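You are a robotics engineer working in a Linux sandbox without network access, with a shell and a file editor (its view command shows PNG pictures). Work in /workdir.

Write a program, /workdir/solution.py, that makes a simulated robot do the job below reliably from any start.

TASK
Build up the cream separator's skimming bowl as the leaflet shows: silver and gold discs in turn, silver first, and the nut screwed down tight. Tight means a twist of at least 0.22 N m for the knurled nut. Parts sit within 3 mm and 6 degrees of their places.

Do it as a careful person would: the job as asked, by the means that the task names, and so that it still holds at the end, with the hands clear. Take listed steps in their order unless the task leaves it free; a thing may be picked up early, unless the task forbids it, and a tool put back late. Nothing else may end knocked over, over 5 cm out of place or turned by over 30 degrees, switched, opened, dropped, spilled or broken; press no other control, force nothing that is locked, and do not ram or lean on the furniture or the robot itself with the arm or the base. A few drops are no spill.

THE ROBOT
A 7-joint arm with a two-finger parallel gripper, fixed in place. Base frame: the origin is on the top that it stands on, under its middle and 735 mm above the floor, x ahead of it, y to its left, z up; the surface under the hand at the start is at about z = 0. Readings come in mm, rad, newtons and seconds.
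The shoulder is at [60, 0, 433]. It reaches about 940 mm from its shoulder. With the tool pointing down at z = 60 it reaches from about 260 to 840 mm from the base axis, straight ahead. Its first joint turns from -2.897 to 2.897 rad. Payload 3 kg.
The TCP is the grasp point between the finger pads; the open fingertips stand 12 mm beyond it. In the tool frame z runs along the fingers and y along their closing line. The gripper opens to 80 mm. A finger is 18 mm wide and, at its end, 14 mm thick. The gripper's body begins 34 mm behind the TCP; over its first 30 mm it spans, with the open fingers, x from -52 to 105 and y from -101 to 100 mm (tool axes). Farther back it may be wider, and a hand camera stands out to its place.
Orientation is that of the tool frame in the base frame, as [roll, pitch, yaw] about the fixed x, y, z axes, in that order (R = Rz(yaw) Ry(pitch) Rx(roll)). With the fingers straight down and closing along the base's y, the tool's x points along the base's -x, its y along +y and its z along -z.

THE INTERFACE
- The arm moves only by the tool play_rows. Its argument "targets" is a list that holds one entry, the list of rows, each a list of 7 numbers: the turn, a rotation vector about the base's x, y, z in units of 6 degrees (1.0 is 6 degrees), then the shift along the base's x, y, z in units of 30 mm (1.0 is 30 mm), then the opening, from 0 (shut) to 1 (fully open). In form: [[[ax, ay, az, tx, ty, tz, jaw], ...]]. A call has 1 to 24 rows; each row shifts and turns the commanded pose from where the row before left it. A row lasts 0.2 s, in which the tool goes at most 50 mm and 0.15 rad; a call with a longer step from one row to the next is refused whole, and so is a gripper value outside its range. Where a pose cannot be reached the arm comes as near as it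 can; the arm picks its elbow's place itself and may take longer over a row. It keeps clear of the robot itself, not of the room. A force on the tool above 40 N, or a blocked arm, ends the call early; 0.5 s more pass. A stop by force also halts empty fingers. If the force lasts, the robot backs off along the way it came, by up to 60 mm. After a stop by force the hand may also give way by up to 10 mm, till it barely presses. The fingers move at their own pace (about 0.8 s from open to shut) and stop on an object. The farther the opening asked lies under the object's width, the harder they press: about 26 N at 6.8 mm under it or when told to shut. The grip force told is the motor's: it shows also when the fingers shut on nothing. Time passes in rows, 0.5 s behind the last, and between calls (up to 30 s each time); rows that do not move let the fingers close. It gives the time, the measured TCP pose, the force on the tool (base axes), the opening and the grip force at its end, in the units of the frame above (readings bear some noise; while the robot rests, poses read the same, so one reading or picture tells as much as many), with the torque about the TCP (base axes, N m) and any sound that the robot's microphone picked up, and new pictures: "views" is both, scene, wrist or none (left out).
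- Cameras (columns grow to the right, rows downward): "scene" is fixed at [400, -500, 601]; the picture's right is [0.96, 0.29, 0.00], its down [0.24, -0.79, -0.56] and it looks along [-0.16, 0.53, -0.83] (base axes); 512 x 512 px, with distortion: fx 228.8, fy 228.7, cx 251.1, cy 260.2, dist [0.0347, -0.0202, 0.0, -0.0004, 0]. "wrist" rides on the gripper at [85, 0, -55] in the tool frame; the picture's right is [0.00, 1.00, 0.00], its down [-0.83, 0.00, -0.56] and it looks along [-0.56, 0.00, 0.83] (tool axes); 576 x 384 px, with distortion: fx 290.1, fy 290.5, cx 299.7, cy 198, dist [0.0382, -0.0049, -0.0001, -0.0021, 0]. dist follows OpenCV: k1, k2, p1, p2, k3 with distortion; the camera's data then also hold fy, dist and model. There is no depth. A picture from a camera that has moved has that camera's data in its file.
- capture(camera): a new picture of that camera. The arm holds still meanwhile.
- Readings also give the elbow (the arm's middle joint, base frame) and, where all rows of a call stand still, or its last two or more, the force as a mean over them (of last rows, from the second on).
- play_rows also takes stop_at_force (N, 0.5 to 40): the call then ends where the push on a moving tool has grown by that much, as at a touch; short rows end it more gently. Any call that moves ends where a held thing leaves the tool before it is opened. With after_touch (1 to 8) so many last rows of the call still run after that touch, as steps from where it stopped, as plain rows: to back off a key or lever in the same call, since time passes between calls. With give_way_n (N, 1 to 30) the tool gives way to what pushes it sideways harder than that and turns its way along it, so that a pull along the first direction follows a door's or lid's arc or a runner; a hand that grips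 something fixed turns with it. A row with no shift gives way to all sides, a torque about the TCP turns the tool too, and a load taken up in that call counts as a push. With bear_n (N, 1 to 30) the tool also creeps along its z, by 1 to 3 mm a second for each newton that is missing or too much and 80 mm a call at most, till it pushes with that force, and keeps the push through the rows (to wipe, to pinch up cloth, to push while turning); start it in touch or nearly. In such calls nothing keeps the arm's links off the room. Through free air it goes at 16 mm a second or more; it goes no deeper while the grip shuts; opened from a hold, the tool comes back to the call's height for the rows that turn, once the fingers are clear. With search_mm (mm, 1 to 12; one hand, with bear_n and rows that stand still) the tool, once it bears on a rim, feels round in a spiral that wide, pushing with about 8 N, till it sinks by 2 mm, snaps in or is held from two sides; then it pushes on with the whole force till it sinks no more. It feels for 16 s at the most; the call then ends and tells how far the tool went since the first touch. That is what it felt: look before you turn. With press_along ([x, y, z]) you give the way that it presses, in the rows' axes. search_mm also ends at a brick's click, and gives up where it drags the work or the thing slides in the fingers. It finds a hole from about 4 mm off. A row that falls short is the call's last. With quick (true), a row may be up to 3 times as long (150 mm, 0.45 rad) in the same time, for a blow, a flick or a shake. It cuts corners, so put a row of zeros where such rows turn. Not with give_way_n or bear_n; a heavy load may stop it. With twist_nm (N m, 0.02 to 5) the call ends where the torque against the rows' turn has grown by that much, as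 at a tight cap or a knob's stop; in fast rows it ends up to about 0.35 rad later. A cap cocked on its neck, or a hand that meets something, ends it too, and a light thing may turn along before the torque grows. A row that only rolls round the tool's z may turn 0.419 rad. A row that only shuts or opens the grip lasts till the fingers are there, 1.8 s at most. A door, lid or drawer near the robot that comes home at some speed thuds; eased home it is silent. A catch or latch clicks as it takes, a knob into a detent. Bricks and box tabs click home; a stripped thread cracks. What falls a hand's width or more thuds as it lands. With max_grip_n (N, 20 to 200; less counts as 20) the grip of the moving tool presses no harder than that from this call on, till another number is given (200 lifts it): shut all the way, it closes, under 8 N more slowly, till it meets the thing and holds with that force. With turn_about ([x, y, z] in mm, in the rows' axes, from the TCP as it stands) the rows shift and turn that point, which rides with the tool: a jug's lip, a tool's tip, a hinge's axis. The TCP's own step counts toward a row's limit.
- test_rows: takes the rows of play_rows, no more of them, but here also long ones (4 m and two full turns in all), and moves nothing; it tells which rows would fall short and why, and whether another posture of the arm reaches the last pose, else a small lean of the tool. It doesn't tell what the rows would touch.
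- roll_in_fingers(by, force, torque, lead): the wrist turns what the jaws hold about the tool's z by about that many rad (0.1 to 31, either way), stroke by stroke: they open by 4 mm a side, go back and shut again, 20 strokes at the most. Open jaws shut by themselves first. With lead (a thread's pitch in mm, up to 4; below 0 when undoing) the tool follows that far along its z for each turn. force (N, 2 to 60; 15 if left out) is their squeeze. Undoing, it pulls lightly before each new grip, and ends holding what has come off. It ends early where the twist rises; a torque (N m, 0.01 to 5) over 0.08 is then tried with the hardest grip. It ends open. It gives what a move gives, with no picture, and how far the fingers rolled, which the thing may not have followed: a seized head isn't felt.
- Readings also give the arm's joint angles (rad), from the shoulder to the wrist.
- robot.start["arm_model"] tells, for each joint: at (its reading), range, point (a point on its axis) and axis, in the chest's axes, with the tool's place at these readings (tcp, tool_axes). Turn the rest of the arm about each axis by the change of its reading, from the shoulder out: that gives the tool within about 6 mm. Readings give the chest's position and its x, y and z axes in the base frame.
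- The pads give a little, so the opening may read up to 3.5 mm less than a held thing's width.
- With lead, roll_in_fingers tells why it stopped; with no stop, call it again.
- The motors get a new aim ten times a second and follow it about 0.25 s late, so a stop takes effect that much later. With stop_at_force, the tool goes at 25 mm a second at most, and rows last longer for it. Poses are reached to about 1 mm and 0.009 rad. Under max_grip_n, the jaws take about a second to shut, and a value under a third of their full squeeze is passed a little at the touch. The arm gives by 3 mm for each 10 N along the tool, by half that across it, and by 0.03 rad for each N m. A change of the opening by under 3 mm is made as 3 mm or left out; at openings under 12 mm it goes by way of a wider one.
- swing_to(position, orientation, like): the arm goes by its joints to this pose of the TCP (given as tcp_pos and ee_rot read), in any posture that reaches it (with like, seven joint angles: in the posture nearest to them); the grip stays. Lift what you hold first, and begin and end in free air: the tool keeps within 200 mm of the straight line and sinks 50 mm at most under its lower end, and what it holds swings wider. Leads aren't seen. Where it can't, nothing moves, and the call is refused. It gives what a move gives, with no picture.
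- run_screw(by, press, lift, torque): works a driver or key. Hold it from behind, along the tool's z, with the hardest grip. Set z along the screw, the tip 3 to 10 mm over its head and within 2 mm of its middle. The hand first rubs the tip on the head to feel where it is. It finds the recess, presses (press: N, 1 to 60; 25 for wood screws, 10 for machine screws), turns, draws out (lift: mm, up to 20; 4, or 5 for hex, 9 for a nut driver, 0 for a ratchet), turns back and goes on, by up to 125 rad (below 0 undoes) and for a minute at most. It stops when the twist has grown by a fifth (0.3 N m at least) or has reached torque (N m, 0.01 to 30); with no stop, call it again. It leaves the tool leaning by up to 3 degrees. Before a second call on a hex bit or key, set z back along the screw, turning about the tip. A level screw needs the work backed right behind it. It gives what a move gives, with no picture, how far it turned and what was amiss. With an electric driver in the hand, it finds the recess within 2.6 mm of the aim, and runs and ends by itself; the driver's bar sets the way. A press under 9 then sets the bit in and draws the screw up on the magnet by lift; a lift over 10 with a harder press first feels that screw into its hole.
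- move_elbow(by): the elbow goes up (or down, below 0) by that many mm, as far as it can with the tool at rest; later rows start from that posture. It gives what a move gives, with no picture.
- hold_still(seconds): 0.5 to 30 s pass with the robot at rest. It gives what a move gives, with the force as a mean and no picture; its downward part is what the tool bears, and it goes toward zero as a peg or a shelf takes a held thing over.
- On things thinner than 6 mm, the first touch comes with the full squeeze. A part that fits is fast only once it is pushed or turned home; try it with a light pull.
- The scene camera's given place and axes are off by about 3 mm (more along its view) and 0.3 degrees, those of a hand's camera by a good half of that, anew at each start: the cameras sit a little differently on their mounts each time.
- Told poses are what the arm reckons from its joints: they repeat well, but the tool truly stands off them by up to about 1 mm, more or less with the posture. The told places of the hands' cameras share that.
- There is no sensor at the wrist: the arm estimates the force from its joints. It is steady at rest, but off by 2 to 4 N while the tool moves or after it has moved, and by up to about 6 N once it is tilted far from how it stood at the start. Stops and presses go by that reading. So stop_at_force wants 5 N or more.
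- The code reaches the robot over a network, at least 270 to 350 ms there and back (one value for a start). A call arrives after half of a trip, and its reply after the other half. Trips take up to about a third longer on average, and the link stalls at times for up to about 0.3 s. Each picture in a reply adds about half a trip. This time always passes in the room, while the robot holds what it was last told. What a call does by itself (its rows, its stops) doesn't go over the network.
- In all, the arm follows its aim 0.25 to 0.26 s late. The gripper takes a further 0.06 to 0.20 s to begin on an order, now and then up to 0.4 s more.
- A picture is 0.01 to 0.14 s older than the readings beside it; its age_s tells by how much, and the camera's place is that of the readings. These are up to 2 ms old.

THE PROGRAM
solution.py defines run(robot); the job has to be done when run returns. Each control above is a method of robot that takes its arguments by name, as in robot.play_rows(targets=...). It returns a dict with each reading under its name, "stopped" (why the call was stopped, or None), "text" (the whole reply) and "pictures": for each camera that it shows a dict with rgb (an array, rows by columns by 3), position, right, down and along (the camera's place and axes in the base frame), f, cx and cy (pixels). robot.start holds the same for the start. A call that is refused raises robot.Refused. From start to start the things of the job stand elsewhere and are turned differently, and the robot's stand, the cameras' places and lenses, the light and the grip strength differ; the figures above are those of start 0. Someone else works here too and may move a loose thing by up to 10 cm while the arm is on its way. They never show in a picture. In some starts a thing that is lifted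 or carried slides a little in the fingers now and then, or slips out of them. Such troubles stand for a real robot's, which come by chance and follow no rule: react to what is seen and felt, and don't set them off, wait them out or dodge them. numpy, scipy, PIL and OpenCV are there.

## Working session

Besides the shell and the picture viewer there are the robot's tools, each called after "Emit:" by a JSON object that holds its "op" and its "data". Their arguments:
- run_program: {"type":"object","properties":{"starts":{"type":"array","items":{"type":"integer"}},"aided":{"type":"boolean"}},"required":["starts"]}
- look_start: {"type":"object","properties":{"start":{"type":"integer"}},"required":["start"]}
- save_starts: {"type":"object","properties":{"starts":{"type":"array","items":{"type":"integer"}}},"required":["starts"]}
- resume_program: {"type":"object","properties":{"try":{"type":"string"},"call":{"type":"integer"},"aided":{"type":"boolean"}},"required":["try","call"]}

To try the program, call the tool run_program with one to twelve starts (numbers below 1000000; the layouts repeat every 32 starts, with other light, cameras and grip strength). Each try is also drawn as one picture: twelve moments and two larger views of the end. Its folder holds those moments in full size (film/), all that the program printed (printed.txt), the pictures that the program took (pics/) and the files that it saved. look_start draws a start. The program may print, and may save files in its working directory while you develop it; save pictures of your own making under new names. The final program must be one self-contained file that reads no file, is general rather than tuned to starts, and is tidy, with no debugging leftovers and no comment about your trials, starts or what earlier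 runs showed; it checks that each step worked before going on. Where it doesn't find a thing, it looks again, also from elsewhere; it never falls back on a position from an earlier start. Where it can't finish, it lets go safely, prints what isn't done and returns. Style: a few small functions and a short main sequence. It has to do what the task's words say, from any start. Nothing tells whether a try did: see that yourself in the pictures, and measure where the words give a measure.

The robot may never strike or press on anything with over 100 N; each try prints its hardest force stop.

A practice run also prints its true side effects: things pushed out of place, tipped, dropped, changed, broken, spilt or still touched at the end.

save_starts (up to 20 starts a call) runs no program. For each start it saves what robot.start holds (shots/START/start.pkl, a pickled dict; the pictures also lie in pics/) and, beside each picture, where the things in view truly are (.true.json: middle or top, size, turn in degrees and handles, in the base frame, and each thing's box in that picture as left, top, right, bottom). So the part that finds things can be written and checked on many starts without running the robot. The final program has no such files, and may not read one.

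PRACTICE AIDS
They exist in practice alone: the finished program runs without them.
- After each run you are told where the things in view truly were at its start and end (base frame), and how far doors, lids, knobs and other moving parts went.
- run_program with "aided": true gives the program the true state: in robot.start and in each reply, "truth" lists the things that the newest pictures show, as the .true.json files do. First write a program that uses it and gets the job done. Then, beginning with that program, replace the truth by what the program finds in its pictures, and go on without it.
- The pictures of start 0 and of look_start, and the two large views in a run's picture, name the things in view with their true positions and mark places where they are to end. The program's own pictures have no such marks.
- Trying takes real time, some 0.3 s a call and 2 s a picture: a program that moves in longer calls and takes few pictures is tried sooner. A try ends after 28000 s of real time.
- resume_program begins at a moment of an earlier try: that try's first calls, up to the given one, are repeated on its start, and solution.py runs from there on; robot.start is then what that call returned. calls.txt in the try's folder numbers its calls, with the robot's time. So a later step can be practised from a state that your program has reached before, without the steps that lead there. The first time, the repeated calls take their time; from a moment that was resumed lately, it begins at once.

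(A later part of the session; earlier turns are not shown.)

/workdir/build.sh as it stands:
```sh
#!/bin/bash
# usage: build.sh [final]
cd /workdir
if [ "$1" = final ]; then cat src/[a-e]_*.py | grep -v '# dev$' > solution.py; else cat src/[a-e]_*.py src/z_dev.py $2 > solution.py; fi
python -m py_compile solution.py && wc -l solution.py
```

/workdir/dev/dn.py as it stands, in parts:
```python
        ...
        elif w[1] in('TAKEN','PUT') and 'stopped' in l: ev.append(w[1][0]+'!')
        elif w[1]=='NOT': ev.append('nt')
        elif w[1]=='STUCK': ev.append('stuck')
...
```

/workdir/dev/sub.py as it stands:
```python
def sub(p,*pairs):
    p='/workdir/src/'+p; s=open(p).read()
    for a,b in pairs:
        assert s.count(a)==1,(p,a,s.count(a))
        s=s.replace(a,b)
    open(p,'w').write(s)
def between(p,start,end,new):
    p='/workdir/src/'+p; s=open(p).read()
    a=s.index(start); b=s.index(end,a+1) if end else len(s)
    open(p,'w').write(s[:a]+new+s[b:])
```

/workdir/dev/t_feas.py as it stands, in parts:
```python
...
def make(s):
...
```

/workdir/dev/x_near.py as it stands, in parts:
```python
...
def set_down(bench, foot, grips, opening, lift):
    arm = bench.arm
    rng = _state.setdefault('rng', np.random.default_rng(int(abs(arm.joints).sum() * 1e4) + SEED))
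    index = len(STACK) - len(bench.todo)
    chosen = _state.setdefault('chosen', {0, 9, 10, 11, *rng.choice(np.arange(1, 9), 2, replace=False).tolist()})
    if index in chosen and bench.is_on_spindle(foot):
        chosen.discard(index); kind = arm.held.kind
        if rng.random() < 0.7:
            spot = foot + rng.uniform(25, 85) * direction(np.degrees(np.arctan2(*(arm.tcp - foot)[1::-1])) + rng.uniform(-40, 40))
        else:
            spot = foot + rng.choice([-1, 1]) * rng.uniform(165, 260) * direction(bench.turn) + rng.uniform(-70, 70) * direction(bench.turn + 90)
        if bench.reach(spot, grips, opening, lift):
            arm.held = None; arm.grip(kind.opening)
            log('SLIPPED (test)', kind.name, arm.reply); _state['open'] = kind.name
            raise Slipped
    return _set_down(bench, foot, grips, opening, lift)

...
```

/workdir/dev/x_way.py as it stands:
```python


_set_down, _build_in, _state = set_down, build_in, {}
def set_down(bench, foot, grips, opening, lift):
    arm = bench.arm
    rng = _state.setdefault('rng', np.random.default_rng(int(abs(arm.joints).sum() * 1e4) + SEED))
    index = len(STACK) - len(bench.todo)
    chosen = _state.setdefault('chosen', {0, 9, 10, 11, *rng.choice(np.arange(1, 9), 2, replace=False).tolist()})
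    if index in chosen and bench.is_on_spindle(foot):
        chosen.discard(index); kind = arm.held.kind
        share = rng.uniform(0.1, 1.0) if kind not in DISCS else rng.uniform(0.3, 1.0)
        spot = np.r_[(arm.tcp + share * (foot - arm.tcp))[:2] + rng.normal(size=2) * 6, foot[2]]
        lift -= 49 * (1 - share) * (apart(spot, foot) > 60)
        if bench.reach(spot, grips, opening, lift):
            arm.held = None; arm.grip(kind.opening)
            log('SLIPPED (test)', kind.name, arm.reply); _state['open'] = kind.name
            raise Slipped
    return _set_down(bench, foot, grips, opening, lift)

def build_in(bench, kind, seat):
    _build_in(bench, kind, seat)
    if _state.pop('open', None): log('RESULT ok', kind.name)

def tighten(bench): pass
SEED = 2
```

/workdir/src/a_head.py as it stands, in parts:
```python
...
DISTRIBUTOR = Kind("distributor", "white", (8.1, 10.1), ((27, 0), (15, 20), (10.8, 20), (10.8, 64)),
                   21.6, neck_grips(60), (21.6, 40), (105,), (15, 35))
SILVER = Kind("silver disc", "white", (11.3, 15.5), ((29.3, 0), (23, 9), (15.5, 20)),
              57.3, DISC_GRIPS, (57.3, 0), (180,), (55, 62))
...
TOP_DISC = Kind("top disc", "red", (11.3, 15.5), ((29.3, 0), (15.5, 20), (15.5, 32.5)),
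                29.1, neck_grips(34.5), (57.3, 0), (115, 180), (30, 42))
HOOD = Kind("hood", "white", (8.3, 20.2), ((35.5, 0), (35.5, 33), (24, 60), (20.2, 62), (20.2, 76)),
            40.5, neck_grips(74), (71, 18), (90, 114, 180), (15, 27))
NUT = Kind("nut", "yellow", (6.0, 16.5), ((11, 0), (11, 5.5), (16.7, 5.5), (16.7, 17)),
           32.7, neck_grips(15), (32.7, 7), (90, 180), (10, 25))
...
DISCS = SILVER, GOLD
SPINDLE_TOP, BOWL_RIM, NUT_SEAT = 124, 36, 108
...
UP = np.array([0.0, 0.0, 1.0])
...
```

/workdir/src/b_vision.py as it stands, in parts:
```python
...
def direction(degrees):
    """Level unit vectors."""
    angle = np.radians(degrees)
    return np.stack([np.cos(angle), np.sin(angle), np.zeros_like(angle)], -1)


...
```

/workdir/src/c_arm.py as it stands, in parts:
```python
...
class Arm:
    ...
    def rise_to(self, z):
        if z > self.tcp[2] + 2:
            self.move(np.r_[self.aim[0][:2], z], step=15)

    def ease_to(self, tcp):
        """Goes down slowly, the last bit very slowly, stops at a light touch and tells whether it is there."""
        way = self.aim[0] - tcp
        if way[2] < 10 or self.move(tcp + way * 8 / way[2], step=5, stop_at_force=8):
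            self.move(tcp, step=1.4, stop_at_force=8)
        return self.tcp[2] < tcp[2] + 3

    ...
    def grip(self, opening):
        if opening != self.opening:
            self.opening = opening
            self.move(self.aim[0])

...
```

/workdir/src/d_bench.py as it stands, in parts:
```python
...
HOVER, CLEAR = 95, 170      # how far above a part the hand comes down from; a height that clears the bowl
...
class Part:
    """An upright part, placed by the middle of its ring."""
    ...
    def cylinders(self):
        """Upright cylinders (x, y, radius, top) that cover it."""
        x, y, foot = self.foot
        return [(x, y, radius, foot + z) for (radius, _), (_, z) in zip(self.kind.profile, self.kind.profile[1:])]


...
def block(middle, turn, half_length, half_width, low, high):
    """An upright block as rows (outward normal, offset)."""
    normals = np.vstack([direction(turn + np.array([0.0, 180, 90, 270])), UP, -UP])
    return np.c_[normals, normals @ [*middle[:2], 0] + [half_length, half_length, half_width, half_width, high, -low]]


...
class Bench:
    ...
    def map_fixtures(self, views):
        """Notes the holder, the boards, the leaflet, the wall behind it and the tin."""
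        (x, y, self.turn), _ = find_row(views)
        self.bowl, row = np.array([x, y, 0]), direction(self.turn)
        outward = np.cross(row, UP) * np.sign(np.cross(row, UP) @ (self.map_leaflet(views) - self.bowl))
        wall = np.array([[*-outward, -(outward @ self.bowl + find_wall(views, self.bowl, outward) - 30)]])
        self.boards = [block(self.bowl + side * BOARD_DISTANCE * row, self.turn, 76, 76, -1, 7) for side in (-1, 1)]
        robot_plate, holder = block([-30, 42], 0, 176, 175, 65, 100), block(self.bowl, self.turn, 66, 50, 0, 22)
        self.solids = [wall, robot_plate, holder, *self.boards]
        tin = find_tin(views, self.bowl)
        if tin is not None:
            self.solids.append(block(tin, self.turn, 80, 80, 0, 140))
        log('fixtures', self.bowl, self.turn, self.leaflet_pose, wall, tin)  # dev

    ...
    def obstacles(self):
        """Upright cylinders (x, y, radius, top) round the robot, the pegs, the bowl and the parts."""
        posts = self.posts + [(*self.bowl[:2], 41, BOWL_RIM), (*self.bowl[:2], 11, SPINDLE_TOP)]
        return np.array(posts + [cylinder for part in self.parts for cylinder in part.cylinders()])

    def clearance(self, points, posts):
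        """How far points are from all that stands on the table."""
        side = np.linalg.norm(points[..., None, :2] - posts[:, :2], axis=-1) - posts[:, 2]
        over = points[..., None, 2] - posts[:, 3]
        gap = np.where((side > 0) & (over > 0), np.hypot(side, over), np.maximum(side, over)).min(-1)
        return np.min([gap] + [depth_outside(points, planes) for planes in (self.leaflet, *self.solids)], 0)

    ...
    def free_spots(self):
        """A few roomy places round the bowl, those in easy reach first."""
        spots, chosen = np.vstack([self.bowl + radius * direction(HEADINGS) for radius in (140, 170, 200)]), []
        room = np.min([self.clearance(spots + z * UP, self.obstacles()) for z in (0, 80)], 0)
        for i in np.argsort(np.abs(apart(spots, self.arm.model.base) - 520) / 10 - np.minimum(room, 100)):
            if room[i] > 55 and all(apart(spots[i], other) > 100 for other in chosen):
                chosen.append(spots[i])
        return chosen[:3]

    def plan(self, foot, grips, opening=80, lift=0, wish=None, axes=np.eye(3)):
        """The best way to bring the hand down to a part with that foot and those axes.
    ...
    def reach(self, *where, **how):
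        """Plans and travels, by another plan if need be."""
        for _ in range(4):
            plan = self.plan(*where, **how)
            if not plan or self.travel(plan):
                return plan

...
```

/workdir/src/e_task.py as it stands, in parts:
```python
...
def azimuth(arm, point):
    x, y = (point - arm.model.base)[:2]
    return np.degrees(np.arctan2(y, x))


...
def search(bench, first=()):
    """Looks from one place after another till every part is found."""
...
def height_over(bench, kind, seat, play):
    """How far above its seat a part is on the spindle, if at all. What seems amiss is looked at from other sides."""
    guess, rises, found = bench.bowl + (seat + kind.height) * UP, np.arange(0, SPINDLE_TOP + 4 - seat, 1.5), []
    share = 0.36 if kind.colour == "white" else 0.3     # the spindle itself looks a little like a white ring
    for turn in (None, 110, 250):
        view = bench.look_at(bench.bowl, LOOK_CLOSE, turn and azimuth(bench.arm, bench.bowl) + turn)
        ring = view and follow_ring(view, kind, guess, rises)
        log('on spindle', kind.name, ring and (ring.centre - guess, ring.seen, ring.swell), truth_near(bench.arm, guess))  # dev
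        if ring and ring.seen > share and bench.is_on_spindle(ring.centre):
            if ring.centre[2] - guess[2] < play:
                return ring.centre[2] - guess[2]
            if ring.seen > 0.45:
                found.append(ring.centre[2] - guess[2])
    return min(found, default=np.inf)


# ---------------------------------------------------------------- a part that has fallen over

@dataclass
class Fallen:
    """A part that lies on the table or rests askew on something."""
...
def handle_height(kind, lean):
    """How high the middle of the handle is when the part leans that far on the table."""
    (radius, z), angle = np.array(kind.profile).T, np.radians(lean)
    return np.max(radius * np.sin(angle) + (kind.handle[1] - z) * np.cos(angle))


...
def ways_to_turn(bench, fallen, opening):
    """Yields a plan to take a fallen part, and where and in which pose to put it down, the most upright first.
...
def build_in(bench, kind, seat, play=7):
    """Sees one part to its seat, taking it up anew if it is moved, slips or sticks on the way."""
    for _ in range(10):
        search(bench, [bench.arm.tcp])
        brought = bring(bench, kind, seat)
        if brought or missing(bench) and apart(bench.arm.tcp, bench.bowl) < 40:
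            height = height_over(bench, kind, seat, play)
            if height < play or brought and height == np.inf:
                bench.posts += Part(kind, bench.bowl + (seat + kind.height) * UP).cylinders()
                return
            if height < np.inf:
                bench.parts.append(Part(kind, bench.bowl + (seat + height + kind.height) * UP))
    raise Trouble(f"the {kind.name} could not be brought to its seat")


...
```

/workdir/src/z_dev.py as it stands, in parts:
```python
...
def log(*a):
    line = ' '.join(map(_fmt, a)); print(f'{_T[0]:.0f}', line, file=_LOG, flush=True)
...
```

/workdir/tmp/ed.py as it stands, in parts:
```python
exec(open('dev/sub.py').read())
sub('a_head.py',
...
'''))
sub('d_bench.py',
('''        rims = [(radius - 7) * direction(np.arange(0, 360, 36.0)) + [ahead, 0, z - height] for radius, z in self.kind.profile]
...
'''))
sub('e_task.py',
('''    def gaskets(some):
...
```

View /workdir/tmp/a.png

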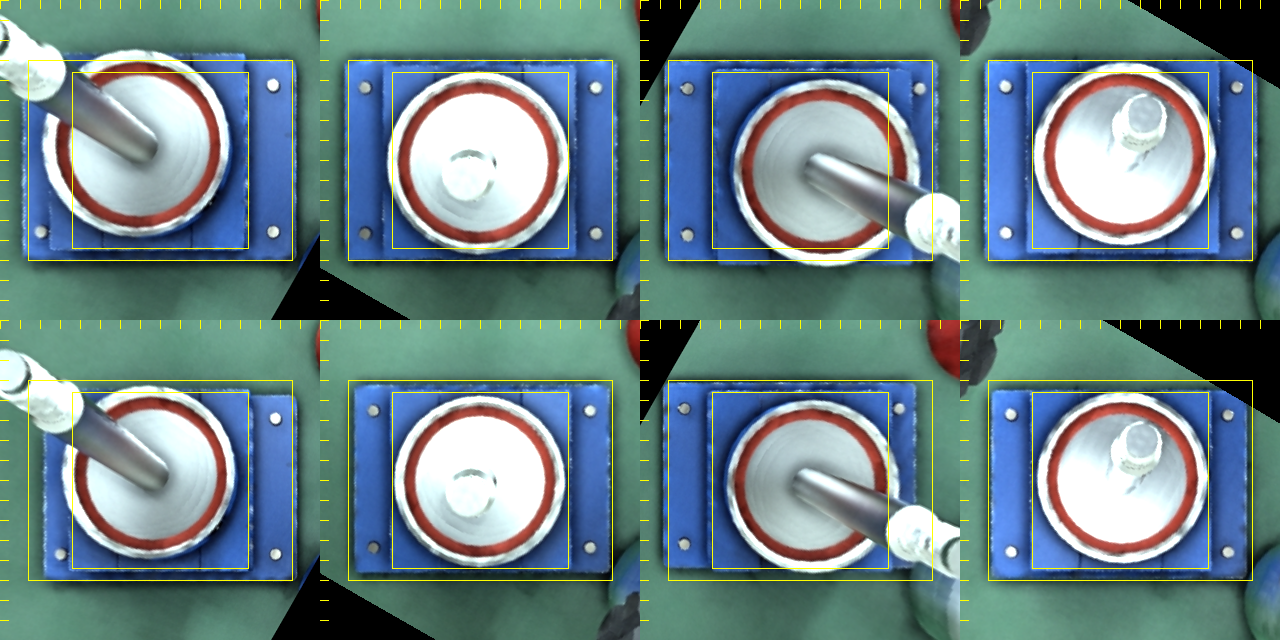

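```bash
cd /workdir; python - <<'EOF'
exec(open('dev/sub.py').read())
sub('d_bench.py',("""        robot_plate, holder = block([-30, 42], 0, 176, 175, 65, 100), block(self.bowl, self.turn, 66, 50, 0, 22)
        self.solids = [wall, robot_plate, holder, *self.boards]
""","""        holder = block(self.bowl, self.turn, 66, 50, 0, 8), block(self.bowl, self.turn, 46, 46, 0, 22)
        robot_plate = block([-30, 42], 0, 176, 175, 65, 100)
        self.solids = [wall, robot_plate, *holder, *self.boards]
"""),("for radius in (140, 170, 200)]), []","for radius in (140, 170, 200, 250)]), []"),("return chosen[:3]","return chosen[:4]"))
sub('e_task.py',("""    share = 0.36 if kind.colour == "white" else 0.3     # the spindle itself looks a little like a white ring
""","""    share = 0.3 if kind is TOP_DISC else 0.37   # bare metal and its reflections can look a little like the other rings
"""))
EOF
cd dev; cat > t_way2.py <<'EOF'
from t_feas import *
import t_feas
def trial(arg):
    s,kind,lean=arg
    rng=np.random.default_rng(s*7+lean)
    b=make(s%32)
    while b.todo[0][0] is not kind:
        k,seat=b.todo.pop(0); c=[p for p in b.parts if p.kind is k]
        if c: b.parts.remove(c[0])
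        b.posts+=Part(k,b.bowl+(seat+k.height)*UP).cylinders()
    c=[p for p in b.parts if p.kind is kind]
    if not c: return None
    b.parts.remove(c[0])
    for _ in range(200):
        a=rng.random(); p=a*c[0].foot*[1,1,0]+(1-a)*b.bowl+np.r_[rng.normal(size=2)*60,0]
        if kind.profile[0][0]+2<b.clearance(p[None]+5*UP,b.obstacles())[0]: break
    f=Fallen(kind,p+handle_height(kind,lean)*UP,lean,rng.uniform(0,360),1); seq=[]
    for _ in range(5):
        op=min(80,kind.handle[0]+18); rec=[]
        t_feas.log=lambda *a: rec.append(a) if a[0]=='WAY' else None
        w=next(ways_to_turn(b,f,op),None)
        if not w: return f'X{s}:'+'>'.join(seq)
        take,spot,put=w; nl=rec[-1][4]; seq.append(str(nl))
        if nl<90 and nl in kind.rights+(0,): return 'ok%d'%len(seq)
        pl=b.plan(spot,[put],op,HOVER)
        ax=Rot.from_euler('ZY',[f.heading,f.lean],degrees=True).apply(UP); ax=pl.tool@take.tool.T@ax
        f=Fallen(kind,spot+handle_height(kind,nl)*UP,nl,np.degrees(np.arctan2(ax[1],ax[0])),1)
    return f'L{s}:'+'>'.join(seq)
if __name__=='__main__':
    for kind in (DISTRIBUTOR,SILVER,TOP_DISC,HOOD,NUT):
        for lean in kind.falls:
            t=time.time(); r=[trial((s,kind,lean)) for s in range(0,32)]
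            print(kind.name,lean,dict(Counter(r)),round(time.time()-t),flush=True)
EOF
timeout 560 python t_way2.py
```

```text
distributor 105 {'ok1': 31, 'ok2': 1} 16
silver disc 180 {'ok1': 29, 'X11:': 1, 'ok2': 2} 17
top disc 115 {'ok1': 27, 'ok2': 4, 'X16:': 1} 28
top disc 180 {'ok2': 30, 'X3:': 1, 'ok3': 1} 38
hood 90 {'ok1': 30, 'ok2': 1, 'X25:': 1} 18
hood 114 {'ok1': 30, 'ok2': 2} 28
hood 180 {'ok2': 32} 34
nut 90 {'ok1': 19, 'X1:': 1, 'ok2': 6, 'X5:': 1, 'X11:': 1, 'X17:': 1, 'X20:': 1, 'X26:': 1, 'X27:': 1} 31
nut 180 {'ok3': 11, 'ok2': 21} 56
```

```bash
cd /workdir; ./build.sh dev dev/x_way.py
```

```text
1178 solution.py
```

Emit:
{"op": "run_program", "data": {"starts": [219,226,228,229,230,231,232,233], "aided": true}}

```text
start 219: the program ran to its end; ended at 2044 s after 752 calls; force stops 0; side effects: none; picture: runs/046_start219/film.png
truly, at the start (base frame, mm): milk distributor middle [280.0, 519.0, 32.0], turned -1.0 degrees; silver disc middle [285.0, 425.0, 36.0], turned -90.0 degrees; silver disc middle [375.0, 425.0, 36.0], turned -90.0 degrees; silver disc middle [285.0, 335.0, 36.0], turned -90.0 degrees; silver disc middle [375.0, 335.0, 36.0], turned -90.0 degrees; gold disc middle [285.0, -75.0, 36.0], turned -90.0 degrees; gold disc middle [375.0, -75.0, 36.0], turned -90.0 degrees; gold disc middle [285.0, -165.0, 36.0], turned -90.0 degrees; gold disc middle [375.0, -165.0, 36.0], turned -90.0 degrees; top disc middle [352.0, 241.0, 16.0], turned -141.0 degrees; bowl hood middle [466.0, 132.0, 38.0], turned -19.0 degrees; knurled nut middle [445.0, -23.0, 9.0], turned 86.0 degrees; bowl bottom middle [330.0, 130.0, 66.0], turned -90.0 degrees
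truly, at the end (base frame, mm): bowl hood middle [330.0, 129.0, 70.0], turned 25.0 degrees; knurled nut middle [330.0, 130.0, 127.0], turned 104.0 degrees; bowl bottom middle [330.0, 130.0, 66.0], turned -90.0 degrees; skimming bowl leaflet middle [641.0, 49.0, 133.0], turned -92.0 degrees
The bowl is built up and its nut is tight.
end t 2043.9

start 226: the program ran to its end; ended at 390 s after 136 calls; force stops 0; side effects: none; picture: runs/046_start226/film.png
truly, at the start (base frame, mm): milk distributor middle [110.0, 438.0, 32.0], turned -1.0 degrees; silver disc middle [285.0, 725.0, 36.0], turned -90.0 degrees; silver disc middle [375.0, 725.0, 36.0], turned -90.0 degrees; silver disc middle [285.0, 635.0, 36.0], turned -90.0 degrees; silver disc middle [375.0, 635.0, 36.0], turned -90.0 degrees; gold disc middle [285.0, 225.0, 36.0], turned -90.0 degrees; gold disc middle [375.0, 225.0, 36.0], turned -90.0 degrees; gold disc middle [285.0, 135.0, 36.0], turned -90.0 degrees; gold disc middle [375.0, 135.0, 36.0], turned -90.0 degrees; top disc middle [251.0, 538.0, 16.0], turned -69.0 degrees; bowl hood middle [393.0, 534.0, 38.0], turned 172.0 degrees; knurled nut middle [192.0, 370.0, 9.0], turned 126.0 degrees; bowl bottom middle [330.0, 430.0, 66.0], turned -90.0 degrees
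truly, at the end (base frame, mm): gold disc middle [285.0, 225.0, 36.0], turned -90.0 degrees; gold disc middle [375.0, 225.0, 36.0], turned -90.0 degrees; gold disc middle [285.0, 135.0, 36.0], turned -90.0 degrees; gold disc middle [375.0, 135.0, 36.0], turned -90.0 degrees; knurled nut middle [192.0, 370.0, 9.0], turned 126.0 degrees; washing soda tin middle [670.0, -170.0, 65.0], turned -90.0 degrees
Stopped: a silver disc is not to be found, or cannot be stood up. Not done: silver disc, gold disc, silver disc, gold disc, silver disc, gold disc, silver disc, gold disc, top disc, hood, nut, tightening
end t 389.3

start 228: the program ran to its end; ended at 1066 s after 475 calls; force stops 0; side effects: none; picture: runs/046_start228/film.png
truly, at the start (base frame, mm): milk distributor middle [399.0, 358.0, 32.0], turned 106.0 degrees; silver disc middle [235.0, 625.0, 36.0], turned -90.0 degrees; silver disc middle [325.0, 625.0, 36.0], turned -90.0 degrees; silver disc middle [235.0, 535.0, 36.0], turned -90.0 degrees; silver disc middle [325.0, 535.0, 36.0], turned -90.0 degrees; gold disc middle [235.0, 125.0, 36.0], turned -90.0 degrees; gold disc middle [325.0, 125.0, 36.0], turned -90.0 degrees; gold disc middle [235.0, 35.0, 36.0], turned -90.0 degrees; gold disc middle [325.0, 35.0, 36.0], turned -90.0 degrees; top disc middle [90.0, 314.0, 16.0], turned 83.0 degrees; bowl hood middle [436.0, 665.0, 38.0], turned 137.0 degrees; knurled nut middle [327.0, 220.0, 9.0], turned 106.0 degrees; bowl bottom middle [280.0, 330.0, 66.0], turned -90.0 degrees
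truly, at the end (base frame, mm): bowl hood middle [280.0, 329.0, 70.0], turned 2.0 degrees; knurled nut middle [280.0, 330.0, 127.0], turned 7.0 degrees; bowl bottom middle [280.0, 330.0, 66.0], turned -90.0 degrees; skimming bowl leaflet middle [584.0, 331.0, 133.0], turned -96.0 degrees
The bowl is built up and its nut is tight.
end t 1065.9

start 229: the program ran to its end; ended at 1716 s after 627 calls; force stops 0; side effects: none; picture: runs/046_start229/film.png
truly, at the start (base frame, mm): milk distributor middle [456.0, 149.0, 32.0], turned -116.0 degrees; silver disc middle [643.0, 241.0, 36.0], turned -135.0 degrees; silver disc middle [707.0, 177.0, 36.0], turned -135.0 degrees; silver disc middle [580.0, 177.0, 36.0], turned -135.0 degrees; silver disc middle [643.0, 113.0, 36.0], turned -135.0 degrees; gold disc middle [290.0, -113.0, 36.0], turned -135.0 degrees; gold disc middle [354.0, -177.0, 36.0], turned -135.0 degrees; gold disc middle [226.0, -177.0, 36.0], turned -135.0 degrees; gold disc middle [290.0, -240.0, 36.0], turned -135.0 degrees; top disc middle [285.0, 65.0, 16.0], turned -55.0 degrees; bowl hood middle [623.0, -18.0, 38.0], turned 111.0 degrees; knurled nut middle [126.0, -188.0, 9.0], turned -96.0 degrees
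truly, at the end (base frame, mm): washing soda tin middle [283.0, -665.0, 65.0], turned -135.0 degrees
Stopped: a nut is not to be found, or cannot be stood up. Not done: nut, tightening
end t 1715.7

start 230: the program ran to its end; ended at 1329 s after 547 calls; force stops 0; side effects: none; picture: runs/046_start230/film.png
truly, at the start (base frame, mm): milk distributor middle [202.0, 525.0, 32.0], turned 130.0 degrees; silver disc middle [285.0, 775.0, 36.0], turned -90.0 degrees; silver disc middle [375.0, 775.0, 36.0], turned -90.0 degrees; silver disc middle [285.0, 685.0, 36.0], turned -90.0 degrees; silver disc middle [375.0, 685.0, 36.0], turned -90.0 degrees; gold disc middle [285.0, 275.0, 36.0], turned -90.0 degrees; gold disc middle [375.0, 275.0, 36.0], turned -90.0 degrees; gold disc middle [285.0, 185.0, 36.0], turned -90.0 degrees; gold disc middle [375.0, 185.0, 36.0], turned -90.0 degrees; top disc middle [427.0, 546.0, 16.0], turned 77.0 degrees; bowl hood middle [216.0, 379.0, 38.0], turned 146.0 degrees; knurled nut middle [482.0, 378.0, 9.0], turned -159.0 degrees; bowl bottom middle [330.0, 480.0, 66.0], turned -90.0 degrees
truly, at the end (base frame, mm): bowl hood middle [330.0, 480.0, 70.0], turned -157.0 degrees; knurled nut middle [330.0, 480.0, 127.0], turned -146.0 degrees; bowl bottom middle [330.0, 480.0, 66.0], turned -90.0 degrees; skimming bowl leaflet middle [666.0, 492.0, 133.0], turned -90.0 degrees
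The bowl is built up and its nut is tight.
end t 1328.5

start 231: the program ran to its end; ended at 564 s after 152 calls; force stops 0; side effects: none; picture: runs/046_start231/film.png
truly, at the start (base frame, mm): milk distributor middle [266.0, 751.0, 32.0], turned 170.0 degrees; silver disc middle [285.0, 625.0, 36.0], turned -90.0 degrees; silver disc middle [375.0, 625.0, 36.0], turned -90.0 degrees; silver disc middle [285.0, 535.0, 36.0], turned -90.0 degrees; silver disc middle [375.0, 535.0, 36.0], turned -90.0 degrees; gold disc middle [285.0, 125.0, 36.0], turned -90.0 degrees; gold disc middle [375.0, 125.0, 36.0], turned -90.0 degrees; gold disc middle [285.0, 35.0, 36.0], turned -90.0 degrees; gold disc middle [375.0, 35.0, 36.0], turned -90.0 degrees; top disc middle [450.0, 277.0, 16.0], turned 146.0 degrees; bowl hood middle [470.0, 509.0, 38.0], turned 72.0 degrees; knurled nut middle [439.0, 376.0, 9.0], turned -54.0 degrees; bowl bottom middle [330.0, 330.0, 66.0], turned -90.0 degrees
truly, at the end (base frame, mm): milk distributor middle [337.0, 883.0, 18.0], turned 169.0 degrees; silver disc middle [285.0, 625.0, 36.0], turned -90.0 degrees; silver disc middle [375.0, 625.0, 36.0], turned -90.0 degrees; silver disc middle [285.0, 535.0, 36.0], turned -90.0 degrees; silver disc middle [375.0, 535.0, 36.0], turned -90.0 degrees; gold disc middle [285.0, 125.0, 36.0], turned -90.0 degrees; gold disc middle [375.0, 125.0, 36.0], turned -90.0 degrees; gold disc middle [285.0, 35.0, 36.0], turned -90.0 degrees; gold disc middle [375.0, 35.0, 36.0], turned -90.0 degrees; top disc middle [450.0, 277.0, 16.0], turned 146.0 degrees; bowl hood middle [470.0, 509.0, 38.0], turned 72.0 degrees; knurled nut middle [439.0, 376.0, 9.0],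 turned -54.0 degrees; washing soda tin middle [670.0, -270.0, 65.0], turned -90.0 degrees
Stopped: a distributor is not to be found, or cannot be stood up. Not done: distributor, silver disc, gold disc, silver disc, gold disc, silver disc, gold disc, silver disc, gold disc, top disc, hood, nut, tightening
end t 564.0

start 232: the program ran to its end; ended at 1068 s after 450 calls; force stops 0; side effects: none; picture: runs/046_start232/film.png
truly, at the start (base frame, mm): milk distributor middle [142.0, 499.0, 32.0], turned 52.0 degrees; silver disc middle [285.0, 675.0, 36.0], turned -90.0 degrees; silver disc middle [375.0, 675.0, 36.0], turned -90.0 degrees; silver disc middle [285.0, 585.0, 36.0], turned -90.0 degrees; silver disc middle [375.0, 585.0, 36.0], turned -90.0 degrees; gold disc middle [285.0, 175.0, 36.0], turned -90.0 degrees; gold disc middle [375.0, 175.0, 36.0], turned -90.0 degrees; gold disc middle [285.0, 85.0, 36.0], turned -90.0 degrees; gold disc middle [375.0, 85.0, 36.0], turned -90.0 degrees; top disc middle [90.0, 336.0, 16.0], turned -174.0 degrees; bowl hood middle [218.0, 313.0, 38.0], turned -2.0 degrees; knurled nut middle [208.0, 398.0, 9.0], turned 51.0 degrees; skimming bowl leaflet middle [552.0, 273.0, 133.0], turned -88.0 degrees; bowl bottom middle [330.0, 380.0, 66.0], turned -90.0 degrees
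truly, at the end (base frame, mm): bowl hood middle [329.0, 380.0, 70.0], turned -88.0 degrees; knurled nut middle [330.0, 380.0, 127.0], turned 94.0 degrees; bowl bottom middle [330.0, 380.0, 66.0], turned -90.0 degrees; skimming bowl leaflet middle [552.0, 273.0, 133.0], turned -88.0 degrees
The bowl is built up and its nut is tight.
end t 1067.8

start 233: the program ran to its end; ended at 1026 s after 444 calls; force stops 0; side effects: none; picture: runs/046_start233/film.png
truly, at the start (base frame, mm): milk distributor middle [354.0, 61.0, 32.0], turned 166.0 degrees; silver disc middle [679.0, 276.0, 36.0], turned -135.0 degrees; silver disc middle [742.0, 212.0, 36.0], turned -135.0 degrees; silver disc middle [615.0, 212.0, 36.0], turned -135.0 degrees; silver disc middle [679.0, 149.0, 36.0], turned -135.0 degrees; gold disc middle [325.0, -78.0, 36.0], turned -135.0 degrees; gold disc middle [389.0, -141.0, 36.0], turned -135.0 degrees; gold disc middle [262.0, -141.0, 36.0], turned -135.0 degrees; gold disc middle [325.0, -205.0, 36.0], turned -135.0 degrees; top disc middle [422.0, 174.0, 16.0], turned -30.0 degrees; bowl hood middle [422.0, -49.0, 38.0], turned -55.0 degrees; knurled nut middle [604.0, 114.0, 9.0], turned -47.0 degrees; bowl bottom middle [502.0, 35.0, 66.0], turned -135.0 degrees; skimming bowl leaflet middle [707.0, -61.0, 133.0], turned -142.0 degrees
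truly, at the end (base frame, mm): bowl hood middle [501.0, 35.0, 70.0], turned 72.0 degrees; knurled nut middle [502.0, 35.0, 127.0], turned -54.0 degrees; bowl bottom middle [502.0, 35.0, 66.0], turned -135.0 degrees; skimming bowl leaflet middle [707.0, -61.0, 133.0], turned -142.0 degrees
The bowl is built up and its nut is tight.
end t 1025.9
```

```bash
cd /workdir; python dev/dn.py 046 all | cut -c1-200; grep "SLIPPED\|LANDED\|CANDID\|on spindle" runs/046_start226/log.txt | cut -c1-200 | tail -22 | head -12; grep "SLIPPED\|LANDED\|CANDID\|on spindle\|FALLEN\|ASKEW" runs/046_start229/log.txt | cut -c1-200 | sed -n '/SLIPPED (test) nut/,$p' | head -24; grep "SLIPPED\|LANDED\|CANDID\|on spindle\|FALLEN\|ASKEW" runs/046_start231/log.txt | cut -c1-200 | head -24
```

```text
== 046_start219 The bowl is built up and its nut is tight.
  83 dist (344,287,30) r158 t82 F105/0.77 >105 T! F105/0.72 >0 T! F105/0.77 >105 T! F105/0.71 >0 T! F105/0.74 >105 T! F105/0.77 >105 P! F105/0 => ok 685 s
  881 silv (398,224,25) r116 t35 (53,337,10) r345 t0 F180/0.04 A12/0.38 F180/0.00 A48/0.14 F0/0.01 A48/0.16 F180/0.06 A36/0.13 F180/0.07 A12/0.47 F0/0.08 A12/0.48  => ok 398 s
  1347 silv (480,329,10) r250 t0 (255,227,10) r122 t180 F180/0.80 >62 nt => ok 159 s
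  1655 top (180,174,20) r155 t116 F115/0.79 >30 => ok 123 s
  1800 hood (503,21,34) r205 t113 F114/0.70 >90 F90/0.72 >0 P! => ok 180 s
  2002 nut (420,8,9) r152 t0  => ok 39 s
== 046_start226 Stopped: a silver disc is not to be found, or cannot be stood up
  88 dist (229,436,32) r102 t0  => ok 40 s
  153 silv (329,429,111) r2 t55  => FAIL 236 s
== 046_start228 The bowl is built up and its nut is tight.
  114 dist (360,390,18) r101 t105 F105/0.57 A24/0.46 >15 P! => ok 147 s
  451 silv (255,463,10) r136 t0  => ok 42 s
  516 gold (274,215,10) r115 t180 F180/0.87 >55 => ok 129 s
  802 top (197,319,16) r83 t0  => ok 38 s
  865 hood (395,389,38) r130 t0 stuck => ok 57 s
  946 nut (312,184,9) r149 t180 F0/0.83 >0 slip! => ok 118 s
== 046_start229 Stopped: a nut is not to be found, or cannot be stood up
  86 dist (399,265,18) r274 t105 F105/0.55 A36/0.09 >15 => ok 154 s
  388 gold (374,-56,10) r107 t0  => ok 43 s
  455 silv (571,72,10) r128 t0  => ok 42 s
  649 top (323,45,16) r150 t0  => ok 40 s
  710 hood (765,-10,34) r300 t115 F180/0.00 A48/0.19 F114/0.38 A24/0.21 >0 T! F114/0.38 A36/0.17 >0 T! F114/0.39 A36/0.19 >0 T! F114/0.38 A48/0. => ok 493 s
  1227 nut (124,95,9) r355 t180 F90/0.00 A24/0.09 F180/0.03 A48/0.09 F90/0.00 A12/0.10 F0/0.01 A24/0.08 F90/0.01 A12/0.08 F0/0.02 A12/0.08 F0/ => FAIL 489 s
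== 046_start230 The bowl is built up and its nut is tight.
  87 dist (248,490,32) r83 t0  => ok 39 s
  151 silv F180/0.80 >55 => ok 145 s
  363 silv (345,621,10) r142 t180 (57,515,10) r276 t0 F180/0.80 >62 => ok 127 s
  715 top (473,458,21) r144 t115 F115/0.86 >42 nt => ok 133 s
  869 hood (98,351,36) r266 t90 F90/0.76 >0 => ok 122 s
  1012 nut (600,42,9) r514 t180 F90/0.00 A24/0.12 F90/0.00 A12/0.18 F90/0.00 A36/0.15 F90/0.00 A0/0.13 F90/0.00 A0/0.13 F180/0.84 >90 => ok 314 s
== 046_start231 Stopped: a distributor is not to be found, or cannot be stood up
  93 dist (337,883,18) r553 t105 F105/0.01 A24/0.26 F0/0.02 A48/0.27 F0/0.00 A12/0.24 F105/0.10 A12/0.13 F105/0.00 A36/0.29 F105/0.01 A48/0.27  => FAIL 471 s
== 046_start232 The bowl is built up and its nut is tight.
  254 gold (351,278,10) r104 t0  => ok 42 s
  361 gold (351,278,10) r104 t0 (288,254,10) r132 t180 F180/0.84 >55 => ok 122 s
  591 top (140,342,16) r192 t0  => ok 38 s
  649 hood (-18,349,38) r348 t0 F114/0.00 A48/0.23 => ok 118 s
  788 nut (141,492,16) r219 t90 F90/0.00 A36/0.12 F90/0.82 >0 T! F90/0.69 >0 T! F90/0.69 >0 T! F90/0.72 >10 => ok 278 s
== 046_start233 The bowl is built up and its nut is tight.
  88 dist (366,25,18) r135 t105 F105/0.44 A36/0.19 >35 => ok 137 s
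  342 silv (543,206,10) r175 t180 F180/0.83 >55 => ok 132 s
  634 silv F180/0.84 >55 slip! => ok 184 s
  887 top (327,187,16) r230 t0  => ok 45 s
  957 hood (502,36,70) r1 t0  => ok 5 s
  983 nut (586,97,9) r105 t0 stuck => ok 41 s
225 CANDIDATE silver disc [499.67 1181.06 0.0] 0.07 ()
234 CANDIDATE silver disc [598.81 -308.04 20.0] 0.17 ()
242 CANDIDATE silver disc [532.27 301.81 20.0] 0.08 ()
247 CANDIDATE silver disc [532.27 293.81 20.0] 0.08 ()
253 CANDIDATE silver disc [528.58 237.9 12.0] 0.07 ()
264 CANDIDATE silver disc [552.17 533.88 32.0] 0.07 ()
270 CANDIDATE silver disc [-113.74 513.32 20.0] 0.04 ()
280 CANDIDATE silver disc [380.52 485.67 20.0] 0.06 ()
286 CANDIDATE silver disc [310.82 390.63 0.0] 0.04 (([565.16 263.42 30.0] 0.34))
293 CANDIDATE silver disc [262.03 367.25 20.0] 0.06 (([727.46 379.16 30.0] 0.34))
304 CANDIDATE silver disc [503.03 1166.09 20.0] 0.33 ()
320 CANDIDATE silver disc [281.52 134.53 0.0] 0.02 ()
1227 SLIPPED (test) nut at [291.9, -100.7, 136.4] F[0.4, 0.5, 3.0] w47.5  ['heard: thud']
1230 LANDED (((124.00 95.00 9.00) 180 (0.00 17.00)))
1233 CANDIDATE nut [519.22 -136.51 22.0] 0.00 ()
1239 CANDIDATE nut [208.29 234.76 7.0] 0.00 (([543.61 -280.56 27.0] 0.48))
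1245 CANDIDATE nut [-74.34 -425.49 22.0] 0.00 (([555.01 -269.36 27.0] 0.40))
1253 CANDIDATE nut [887.95 72.33 19.0] 0.00 (([722.21 177.47 27.0] 0.35))
1268 FALLEN nut [639.21 109.47 28.7] 90 140 0.00 None
1268 ASKEW nut [705.1 193.72 9.29] 24 0 0.09 None
1286 CANDIDATE nut [757.41 263.12 16.7] 0.00 ()
1291 CANDIDATE nut [133.7 93.23 16.7] 0.61 ()
1306 FALLEN nut [123.7 96.23 10.0] 180 0 0.03 (knurled nut (124.00 95.00 9.00) 180 (0.00 17.00))
1306 ASKEW nut [123.9 97.45 10.83] 48 330 0.09 (knurled nut (124.00 95.00 9.00) 180 (0.00 17.00))
1328 CANDIDATE nut [821.27 -336.79 7.0] 0.00 ()
1335 CANDIDATE nut [644.97 202.69 16.7] 0.02 ()
1341 CANDIDATE nut [1027.69 211.52 7.0] 0.00 (([643.8 98.54 27.0] 0.34))
1360 FALLEN nut [714.8 176.54 28.7] 90 164 0.00 None
1360 ASKEW nut [598.87 133.87 7.83] 12 300 0.10 None
1378 CANDIDATE nut [413.88 -32.48 7.0] 0.00 ()
1385 CANDIDATE nut [126.57 90.8 19.0] 0.54 (([555.08 -275.26 27.0] 0.49) ([130.74 87.1 27.0] 0.41))
1399 FALLEN nut [124.57 96.8 7.0] 0 0 0.01 (knurled nut (124.00 95.00 9.00) 180 (0.00 17.00))
1399 ASKEW nut [111.14 35.04 40.53] 24 300 0.08 None
1418 CANDIDATE nut [124.61 95.48 7.0] 0.69 (([544.24 -281.42 27.0] 0.50))
1433 FALLEN nut [125.61 89.48 16.7] 90 88 0.01 (knurled nut (124.00 95.00 9.00) 180 (0.00 17.00))
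1433 ASKEW nut [71.61 78.45 51.53] 12 330 0.08 None
93 SLIPPED (test) distributor at [284.9, 643.3, 166.9] F[-0.7, 0.5, 0.5] w36.8  
95 LANDED (((337.00 883.00 18.00) 105 (-26.00 61.00)))
100 CANDIDATE distributor [345.79 392.02 52.0] 0.01 ()
106 CANDIDATE distributor [562.01 410.74 16.64] 0.19 (([285.43 598.19 74.0] 0.33))
125 FALLEN distributor [456.43 511.19 16.64] 105 112 0.01 None
125 ASKEW distributor [327.85 628.19 91.65] 24 180 0.26 None
144 CANDIDATE distributor [515.06 149.99 52.0] 0.02 ()
153 CANDIDATE distributor [341.29 382.28 28.64] 0.02 ()
160 CANDIDATE distributor [-133.11 282.88 16.64] 0.14 ()
167 CANDIDATE distributor [-99.23 254.71 40.0] 0.06 ()
174 CANDIDATE distributor [597.28 403.55 16.64] 0.08 (([612.88 193.5 74.0] 0.33) ([557.11 387.4 74.0] 0.34))
192 FALLEN distributor [579.11 463.4 40.0] 0 0 0.02 None
192 ASKEW distributor [607.98 375.52 59.13] 48 60 0.27 None
211 CANDIDATE distributor [602.88 293.03 16.64] 0.08 ()
219 CANDIDATE distributor [341.25 888.97 16.64] 0.15 (([276.25 656.46 74.0] 0.35))
239 FALLEN distributor [391.25 484.46 52.0] 0 0 0.00 (silver disc (375.00 535.00 36.00) 0 (26.00 46.00))
239 ASKEW distributor [322.6 645.58 90.05] 12 150 0.24 None
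258 CANDIDATE distributor [553.86 -399.55 16.64] 0.61 (([614.5 -265.95 74.0] 0.35))
277 FALLEN distributor [490.86 -437.55 16.64] 105 4 0.10 None
277 ASKEW distributor [537.23 -448.12 80.4] 12 30 0.13 None
301 CANDIDATE distributor [543.08 488.29 28.64] 0.18 ()
313 CANDIDATE distributor [564.75 251.52 16.64] 0.18 (([611.46 188.27 74.0] 0.40) ([615.07 214.98 74.0] 0.42))
319 CANDIDATE distributor [591.37 207.6 28.64] 0.16 ()
328 CANDIDATE distributor [545.49 547.39 52.0] 0.11 ()
```

```bash
cd /workdir; cp -r src bak/src_046; python - <<'EOF'
exec(open('dev/sub.py').read())
sub('e_task.py',("""# ---------------------------------------------------------------- a part that has fallen over
""",'''def level(bench, tip, opening=26):
    """Presses lightly on all sides of a post's tip, so that a disc that hangs cocked on it slides down."""
    arm = bench.arm
    arm.grip(opening)
    for turn in (120, 180, 240):
        if plan := bench.reach(tip, [(0, 0, 2)], opening, 44, azimuth(arm, tip) + turn):
            arm.ease_to(plan.tcp)
            log('LEVEL', arm.reply)  # dev
            arm.rise_to(tip[2] + 46)


# ---------------------------------------------------------------- a part that has fallen over
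'''),
("""            height = height_over(bench, kind, seat, play)
            if height < play or brought""","""            if not brought and kind in (*DISCS, TOP_DISC):
                level(bench, bench.bowl + SPINDLE_TOP * UP)
            height = height_over(bench, kind, seat, play)
            if height < play or brought"""))
s=open('dev/x_near.py').read()
a=s.index("        if rng.random() < 0.7:"); b=s.index("        if bench.reach(spot")
s=s[:a]+"""        spot = foot + rng.uniform(5, 12) * direction(rng.uniform(0, 360))
"""+s[b:]
s=s.replace("{0, 9, 10, 11, *rng.choice(np.arange(1, 9), 2, replace=False).tolist()}","set(range(12))")
open('dev/x_tip.py','w').write(s)
s=open('dev/dn.py').read()
s=s.replace("        elif w[1]=='NOT'","        elif w[1]=='LEVEL': ev.append('L'+re.search(r', (\\S+)\\] F',l)[1]+('!' if 'stopped' in l else ''))\n        elif w[1]=='NOT'")
open('dev/dn.py','w').write(s)
EOF
./build.sh dev dev/x_tip.py
```

```text
1189 solution.py
```

Emit:
{"op": "run_program", "data": {"starts": [234,235,236,237], "aided": true}}

```text
start 234: the program ran to its end; ended at 7465 s after 2822 calls; force stops 0; side effects: none; picture: runs/047_start234/film.png
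truly, at the start (base frame, mm): milk distributor middle [338.0, 583.0, 32.0], turned -16.0 degrees; silver disc middle [185.0, 775.0, 36.0], turned -90.0 degrees; silver disc middle [275.0, 775.0, 36.0], turned -90.0 degrees; silver disc middle [185.0, 685.0, 36.0], turned -90.0 degrees; silver disc middle [275.0, 685.0, 36.0], turned -90.0 degrees; gold disc middle [185.0, 275.0, 36.0], turned -90.0 degrees; gold disc middle [275.0, 275.0, 36.0], turned -90.0 degrees; gold disc middle [185.0, 185.0, 36.0], turned -90.0 degrees; gold disc middle [275.0, 185.0, 36.0], turned -90.0 degrees; top disc middle [91.0, 551.0, 16.0], turned 148.0 degrees; bowl hood middle [90.0, 444.0, 38.0], turned 114.0 degrees; knurled nut middle [263.0, 363.0, 9.0], turned 29.0 degrees; washing soda tin middle [570.0, -120.0, 65.0], turned -90.0 degrees; bowl bottom middle [230.0, 480.0, 66.0], turned -90.0 degrees; skimming bowl leaflet middle [522.0, 589.0, 133.0], turned -101.0 degrees
truly, at the end (base frame, mm): milk distributor middle [230.0, 480.0, 64.0], turned 24.0 degrees; silver disc middle [230.0, 480.0, 53.0], turned -135.0 degrees; silver disc middle [213.0, 329.0, 10.0], turned 129.0 degrees; silver disc middle [424.0, 290.0, 10.0], turned -159.0 degrees; gold disc middle [-37.0, 521.0, 10.0], turned -19.0 degrees; gold disc middle [185.0, 185.0, 36.0], turned -90.0 degrees; gold disc middle [508.0, 428.0, 13.0], turned 26.0 degrees; top disc middle [74.0, 569.0, 16.0], turned 137.0 degrees; bowl hood middle [89.0, 444.0, 38.0], turned 114.0 degrees; knurled nut middle [264.0, 361.0, 9.0], turned 30.0 degrees; washing soda tin middle [570.0, -120.0, 65.0], turned -90.0 degrees
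Stopped: a silver disc is not to be found, or cannot be stood up. Not done: silver disc, gold disc, silver disc, gold disc, top disc, hood, nut, tightening
end t 7465.1

start 235: the program ran to its end; ended at 1374 s after 505 calls; force stops 0; side effects: none; picture: runs/047_start235/film.png
truly, at the start (base frame, mm): milk distributor middle [408.0, 383.0, 32.0], turned 83.0 degrees; silver disc middle [285.0, 775.0, 36.0], turned -90.0 degrees; silver disc middle [375.0, 775.0, 36.0], turned -90.0 degrees; silver disc middle [285.0, 685.0, 36.0], turned -90.0 degrees; silver disc middle [375.0, 685.0, 36.0], turned -90.0 degrees; gold disc middle [285.0, 275.0, 36.0], turned -90.0 degrees; gold disc middle [375.0, 275.0, 36.0], turned -90.0 degrees; gold disc middle [285.0, 185.0, 36.0], turned -90.0 degrees; gold disc middle [375.0, 185.0, 36.0], turned -90.0 degrees; top disc middle [196.0, 527.0, 16.0], turned -108.0 degrees; bowl hood middle [125.0, 788.0, 38.0], turned 129.0 degrees; knurled nut middle [432.0, 83.0, 9.0], turned 110.0 degrees; bowl bottom middle [330.0, 480.0, 66.0], turned -90.0 degrees
truly, at the end (base frame, mm): milk distributor middle [330.0, 480.0, 64.0], turned 174.0 degrees; silver disc middle [330.0, 480.0, 53.0], turned -56.0 degrees; silver disc middle [375.0, 775.0, 36.0], turned -90.0 degrees; silver disc middle [109.0, 624.0, 10.0], turned -43.0 degrees; gold disc middle [334.0, 483.0, 111.0], turned -44.0 degrees; gold disc middle [285.0, 185.0, 36.0], turned -90.0 degrees; gold disc middle [375.0, 185.0, 36.0], turned -90.0 degrees; top disc middle [165.0, 502.0, 16.0], turned -108.0 degrees; bowl hood middle [125.0, 788.0, 38.0], turned 129.0 degrees; knurled nut middle [432.0, 83.0, 9.0], turned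 110.0 degrees; washing soda tin middle [670.0, -120.0, 65.0], turned -90.0 degrees
Stopped: a gold disc is not to be found, or cannot be stood up. Not done: gold disc, silver disc, gold disc, silver disc, gold disc, top disc, hood, nut, tightening
end t 1373.3

start 236: the program ran to its end; ended at 2224 s after 948 calls; force stops 0; side effects: none; picture: runs/047_start236/film.png
truly, at the start (base frame, mm): milk distributor middle [104.0, 467.0, 32.0], turned -138.0 degrees; silver disc middle [285.0, 725.0, 36.0], turned -90.0 degrees; silver disc middle [375.0, 725.0, 36.0], turned -90.0 degrees; silver disc middle [285.0, 635.0, 36.0], turned -90.0 degrees; silver disc middle [375.0, 635.0, 36.0], turned -90.0 degrees; gold disc middle [285.0, 225.0, 36.0], turned -90.0 degrees; gold disc middle [375.0, 225.0, 36.0], turned -90.0 degrees; gold disc middle [285.0, 135.0, 36.0], turned -90.0 degrees; gold disc middle [375.0, 135.0, 36.0], turned -90.0 degrees; top disc middle [458.0, 362.0, 16.0], turned 87.0 degrees; bowl hood middle [177.0, 609.0, 38.0], turned -92.0 degrees; knurled nut middle [223.0, 321.0, 9.0], turned -48.0 degrees; skimming bowl leaflet middle [631.0, 363.0, 133.0], turned -90.0 degrees
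truly, at the end (base frame, mm): bowl hood middle [331.0, 430.0, 70.0], turned -168.0 degrees; knurled nut middle [330.0, 430.0, 127.0], turned -92.0 degrees; bowl bottom middle [330.0, 430.0, 66.0], turned -90.0 degrees; skimming bowl leaflet middle [641.0, 360.0, 133.0], turned -93.0 degrees
The bowl is built up and its nut is tight.
end t 2223.3

start 237: the program ran to its end; ended at 748 s after 281 calls; force stops 0; side effects: none; picture: runs/047_start237/film.png
truly, at the start (base frame, mm): milk distributor middle [498.0, 666.0, 32.0], turned 149.0 degrees; silver disc middle [235.0, 675.0, 36.0], turned -90.0 degrees; silver disc middle [325.0, 675.0, 36.0], turned -90.0 degrees; silver disc middle [235.0, 585.0, 36.0], turned -90.0 degrees; silver disc middle [325.0, 585.0, 36.0], turned -90.0 degrees; gold disc middle [235.0, 175.0, 36.0], turned -90.0 degrees; gold disc middle [325.0, 175.0, 36.0], turned -90.0 degrees; gold disc middle [235.0, 85.0, 36.0], turned -90.0 degrees; gold disc middle [325.0, 85.0, 36.0], turned -90.0 degrees; top disc middle [183.0, 493.0, 16.0], turned -77.0 degrees; bowl hood middle [431.0, 433.0, 38.0], turned 145.0 degrees; knurled nut middle [411.0, 76.0, 9.0], turned -3.0 degrees; bowl bottom middle [280.0, 380.0, 66.0], turned -90.0 degrees
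truly, at the end (base frame, mm): milk distributor middle [280.0, 380.0, 64.0], turned 106.0 degrees; silver disc middle [280.0, 381.0, 45.0], turned -120.0 degrees; silver disc middle [325.0, 675.0, 36.0], turned -90.0 degrees; silver disc middle [21.0, 473.0, 10.0], turned -144.0 degrees; silver disc middle [325.0, 585.0, 36.0], turned -90.0 degrees; gold disc middle [235.0, 175.0, 36.0], turned -90.0 degrees; gold disc middle [279.0, 378.0, 111.0], turned -39.0 degrees; gold disc middle [235.0, 85.0, 36.0], turned -90.0 degrees; gold disc middle [325.0, 85.0, 36.0], turned -90.0 degrees; top disc middle [183.0, 493.0, 16.0], turned -77.0 degrees; bowl hood middle [431.0, 433.0, 38.0], turned 145.0 degrees; knurled nut middle [411.0, 76.0, 9.0], turned -3.0 degrees; washing soda tin middle [620.0, -220.0, 65.0], turned -90.0 degrees
Stopped: a gold disc is not to be found, or cannot be stood up. Not done: gold disc, silver disc, gold disc, silver disc, gold disc, silver disc, gold disc, top disc, hood, nut, tightening
end t 747.9
```

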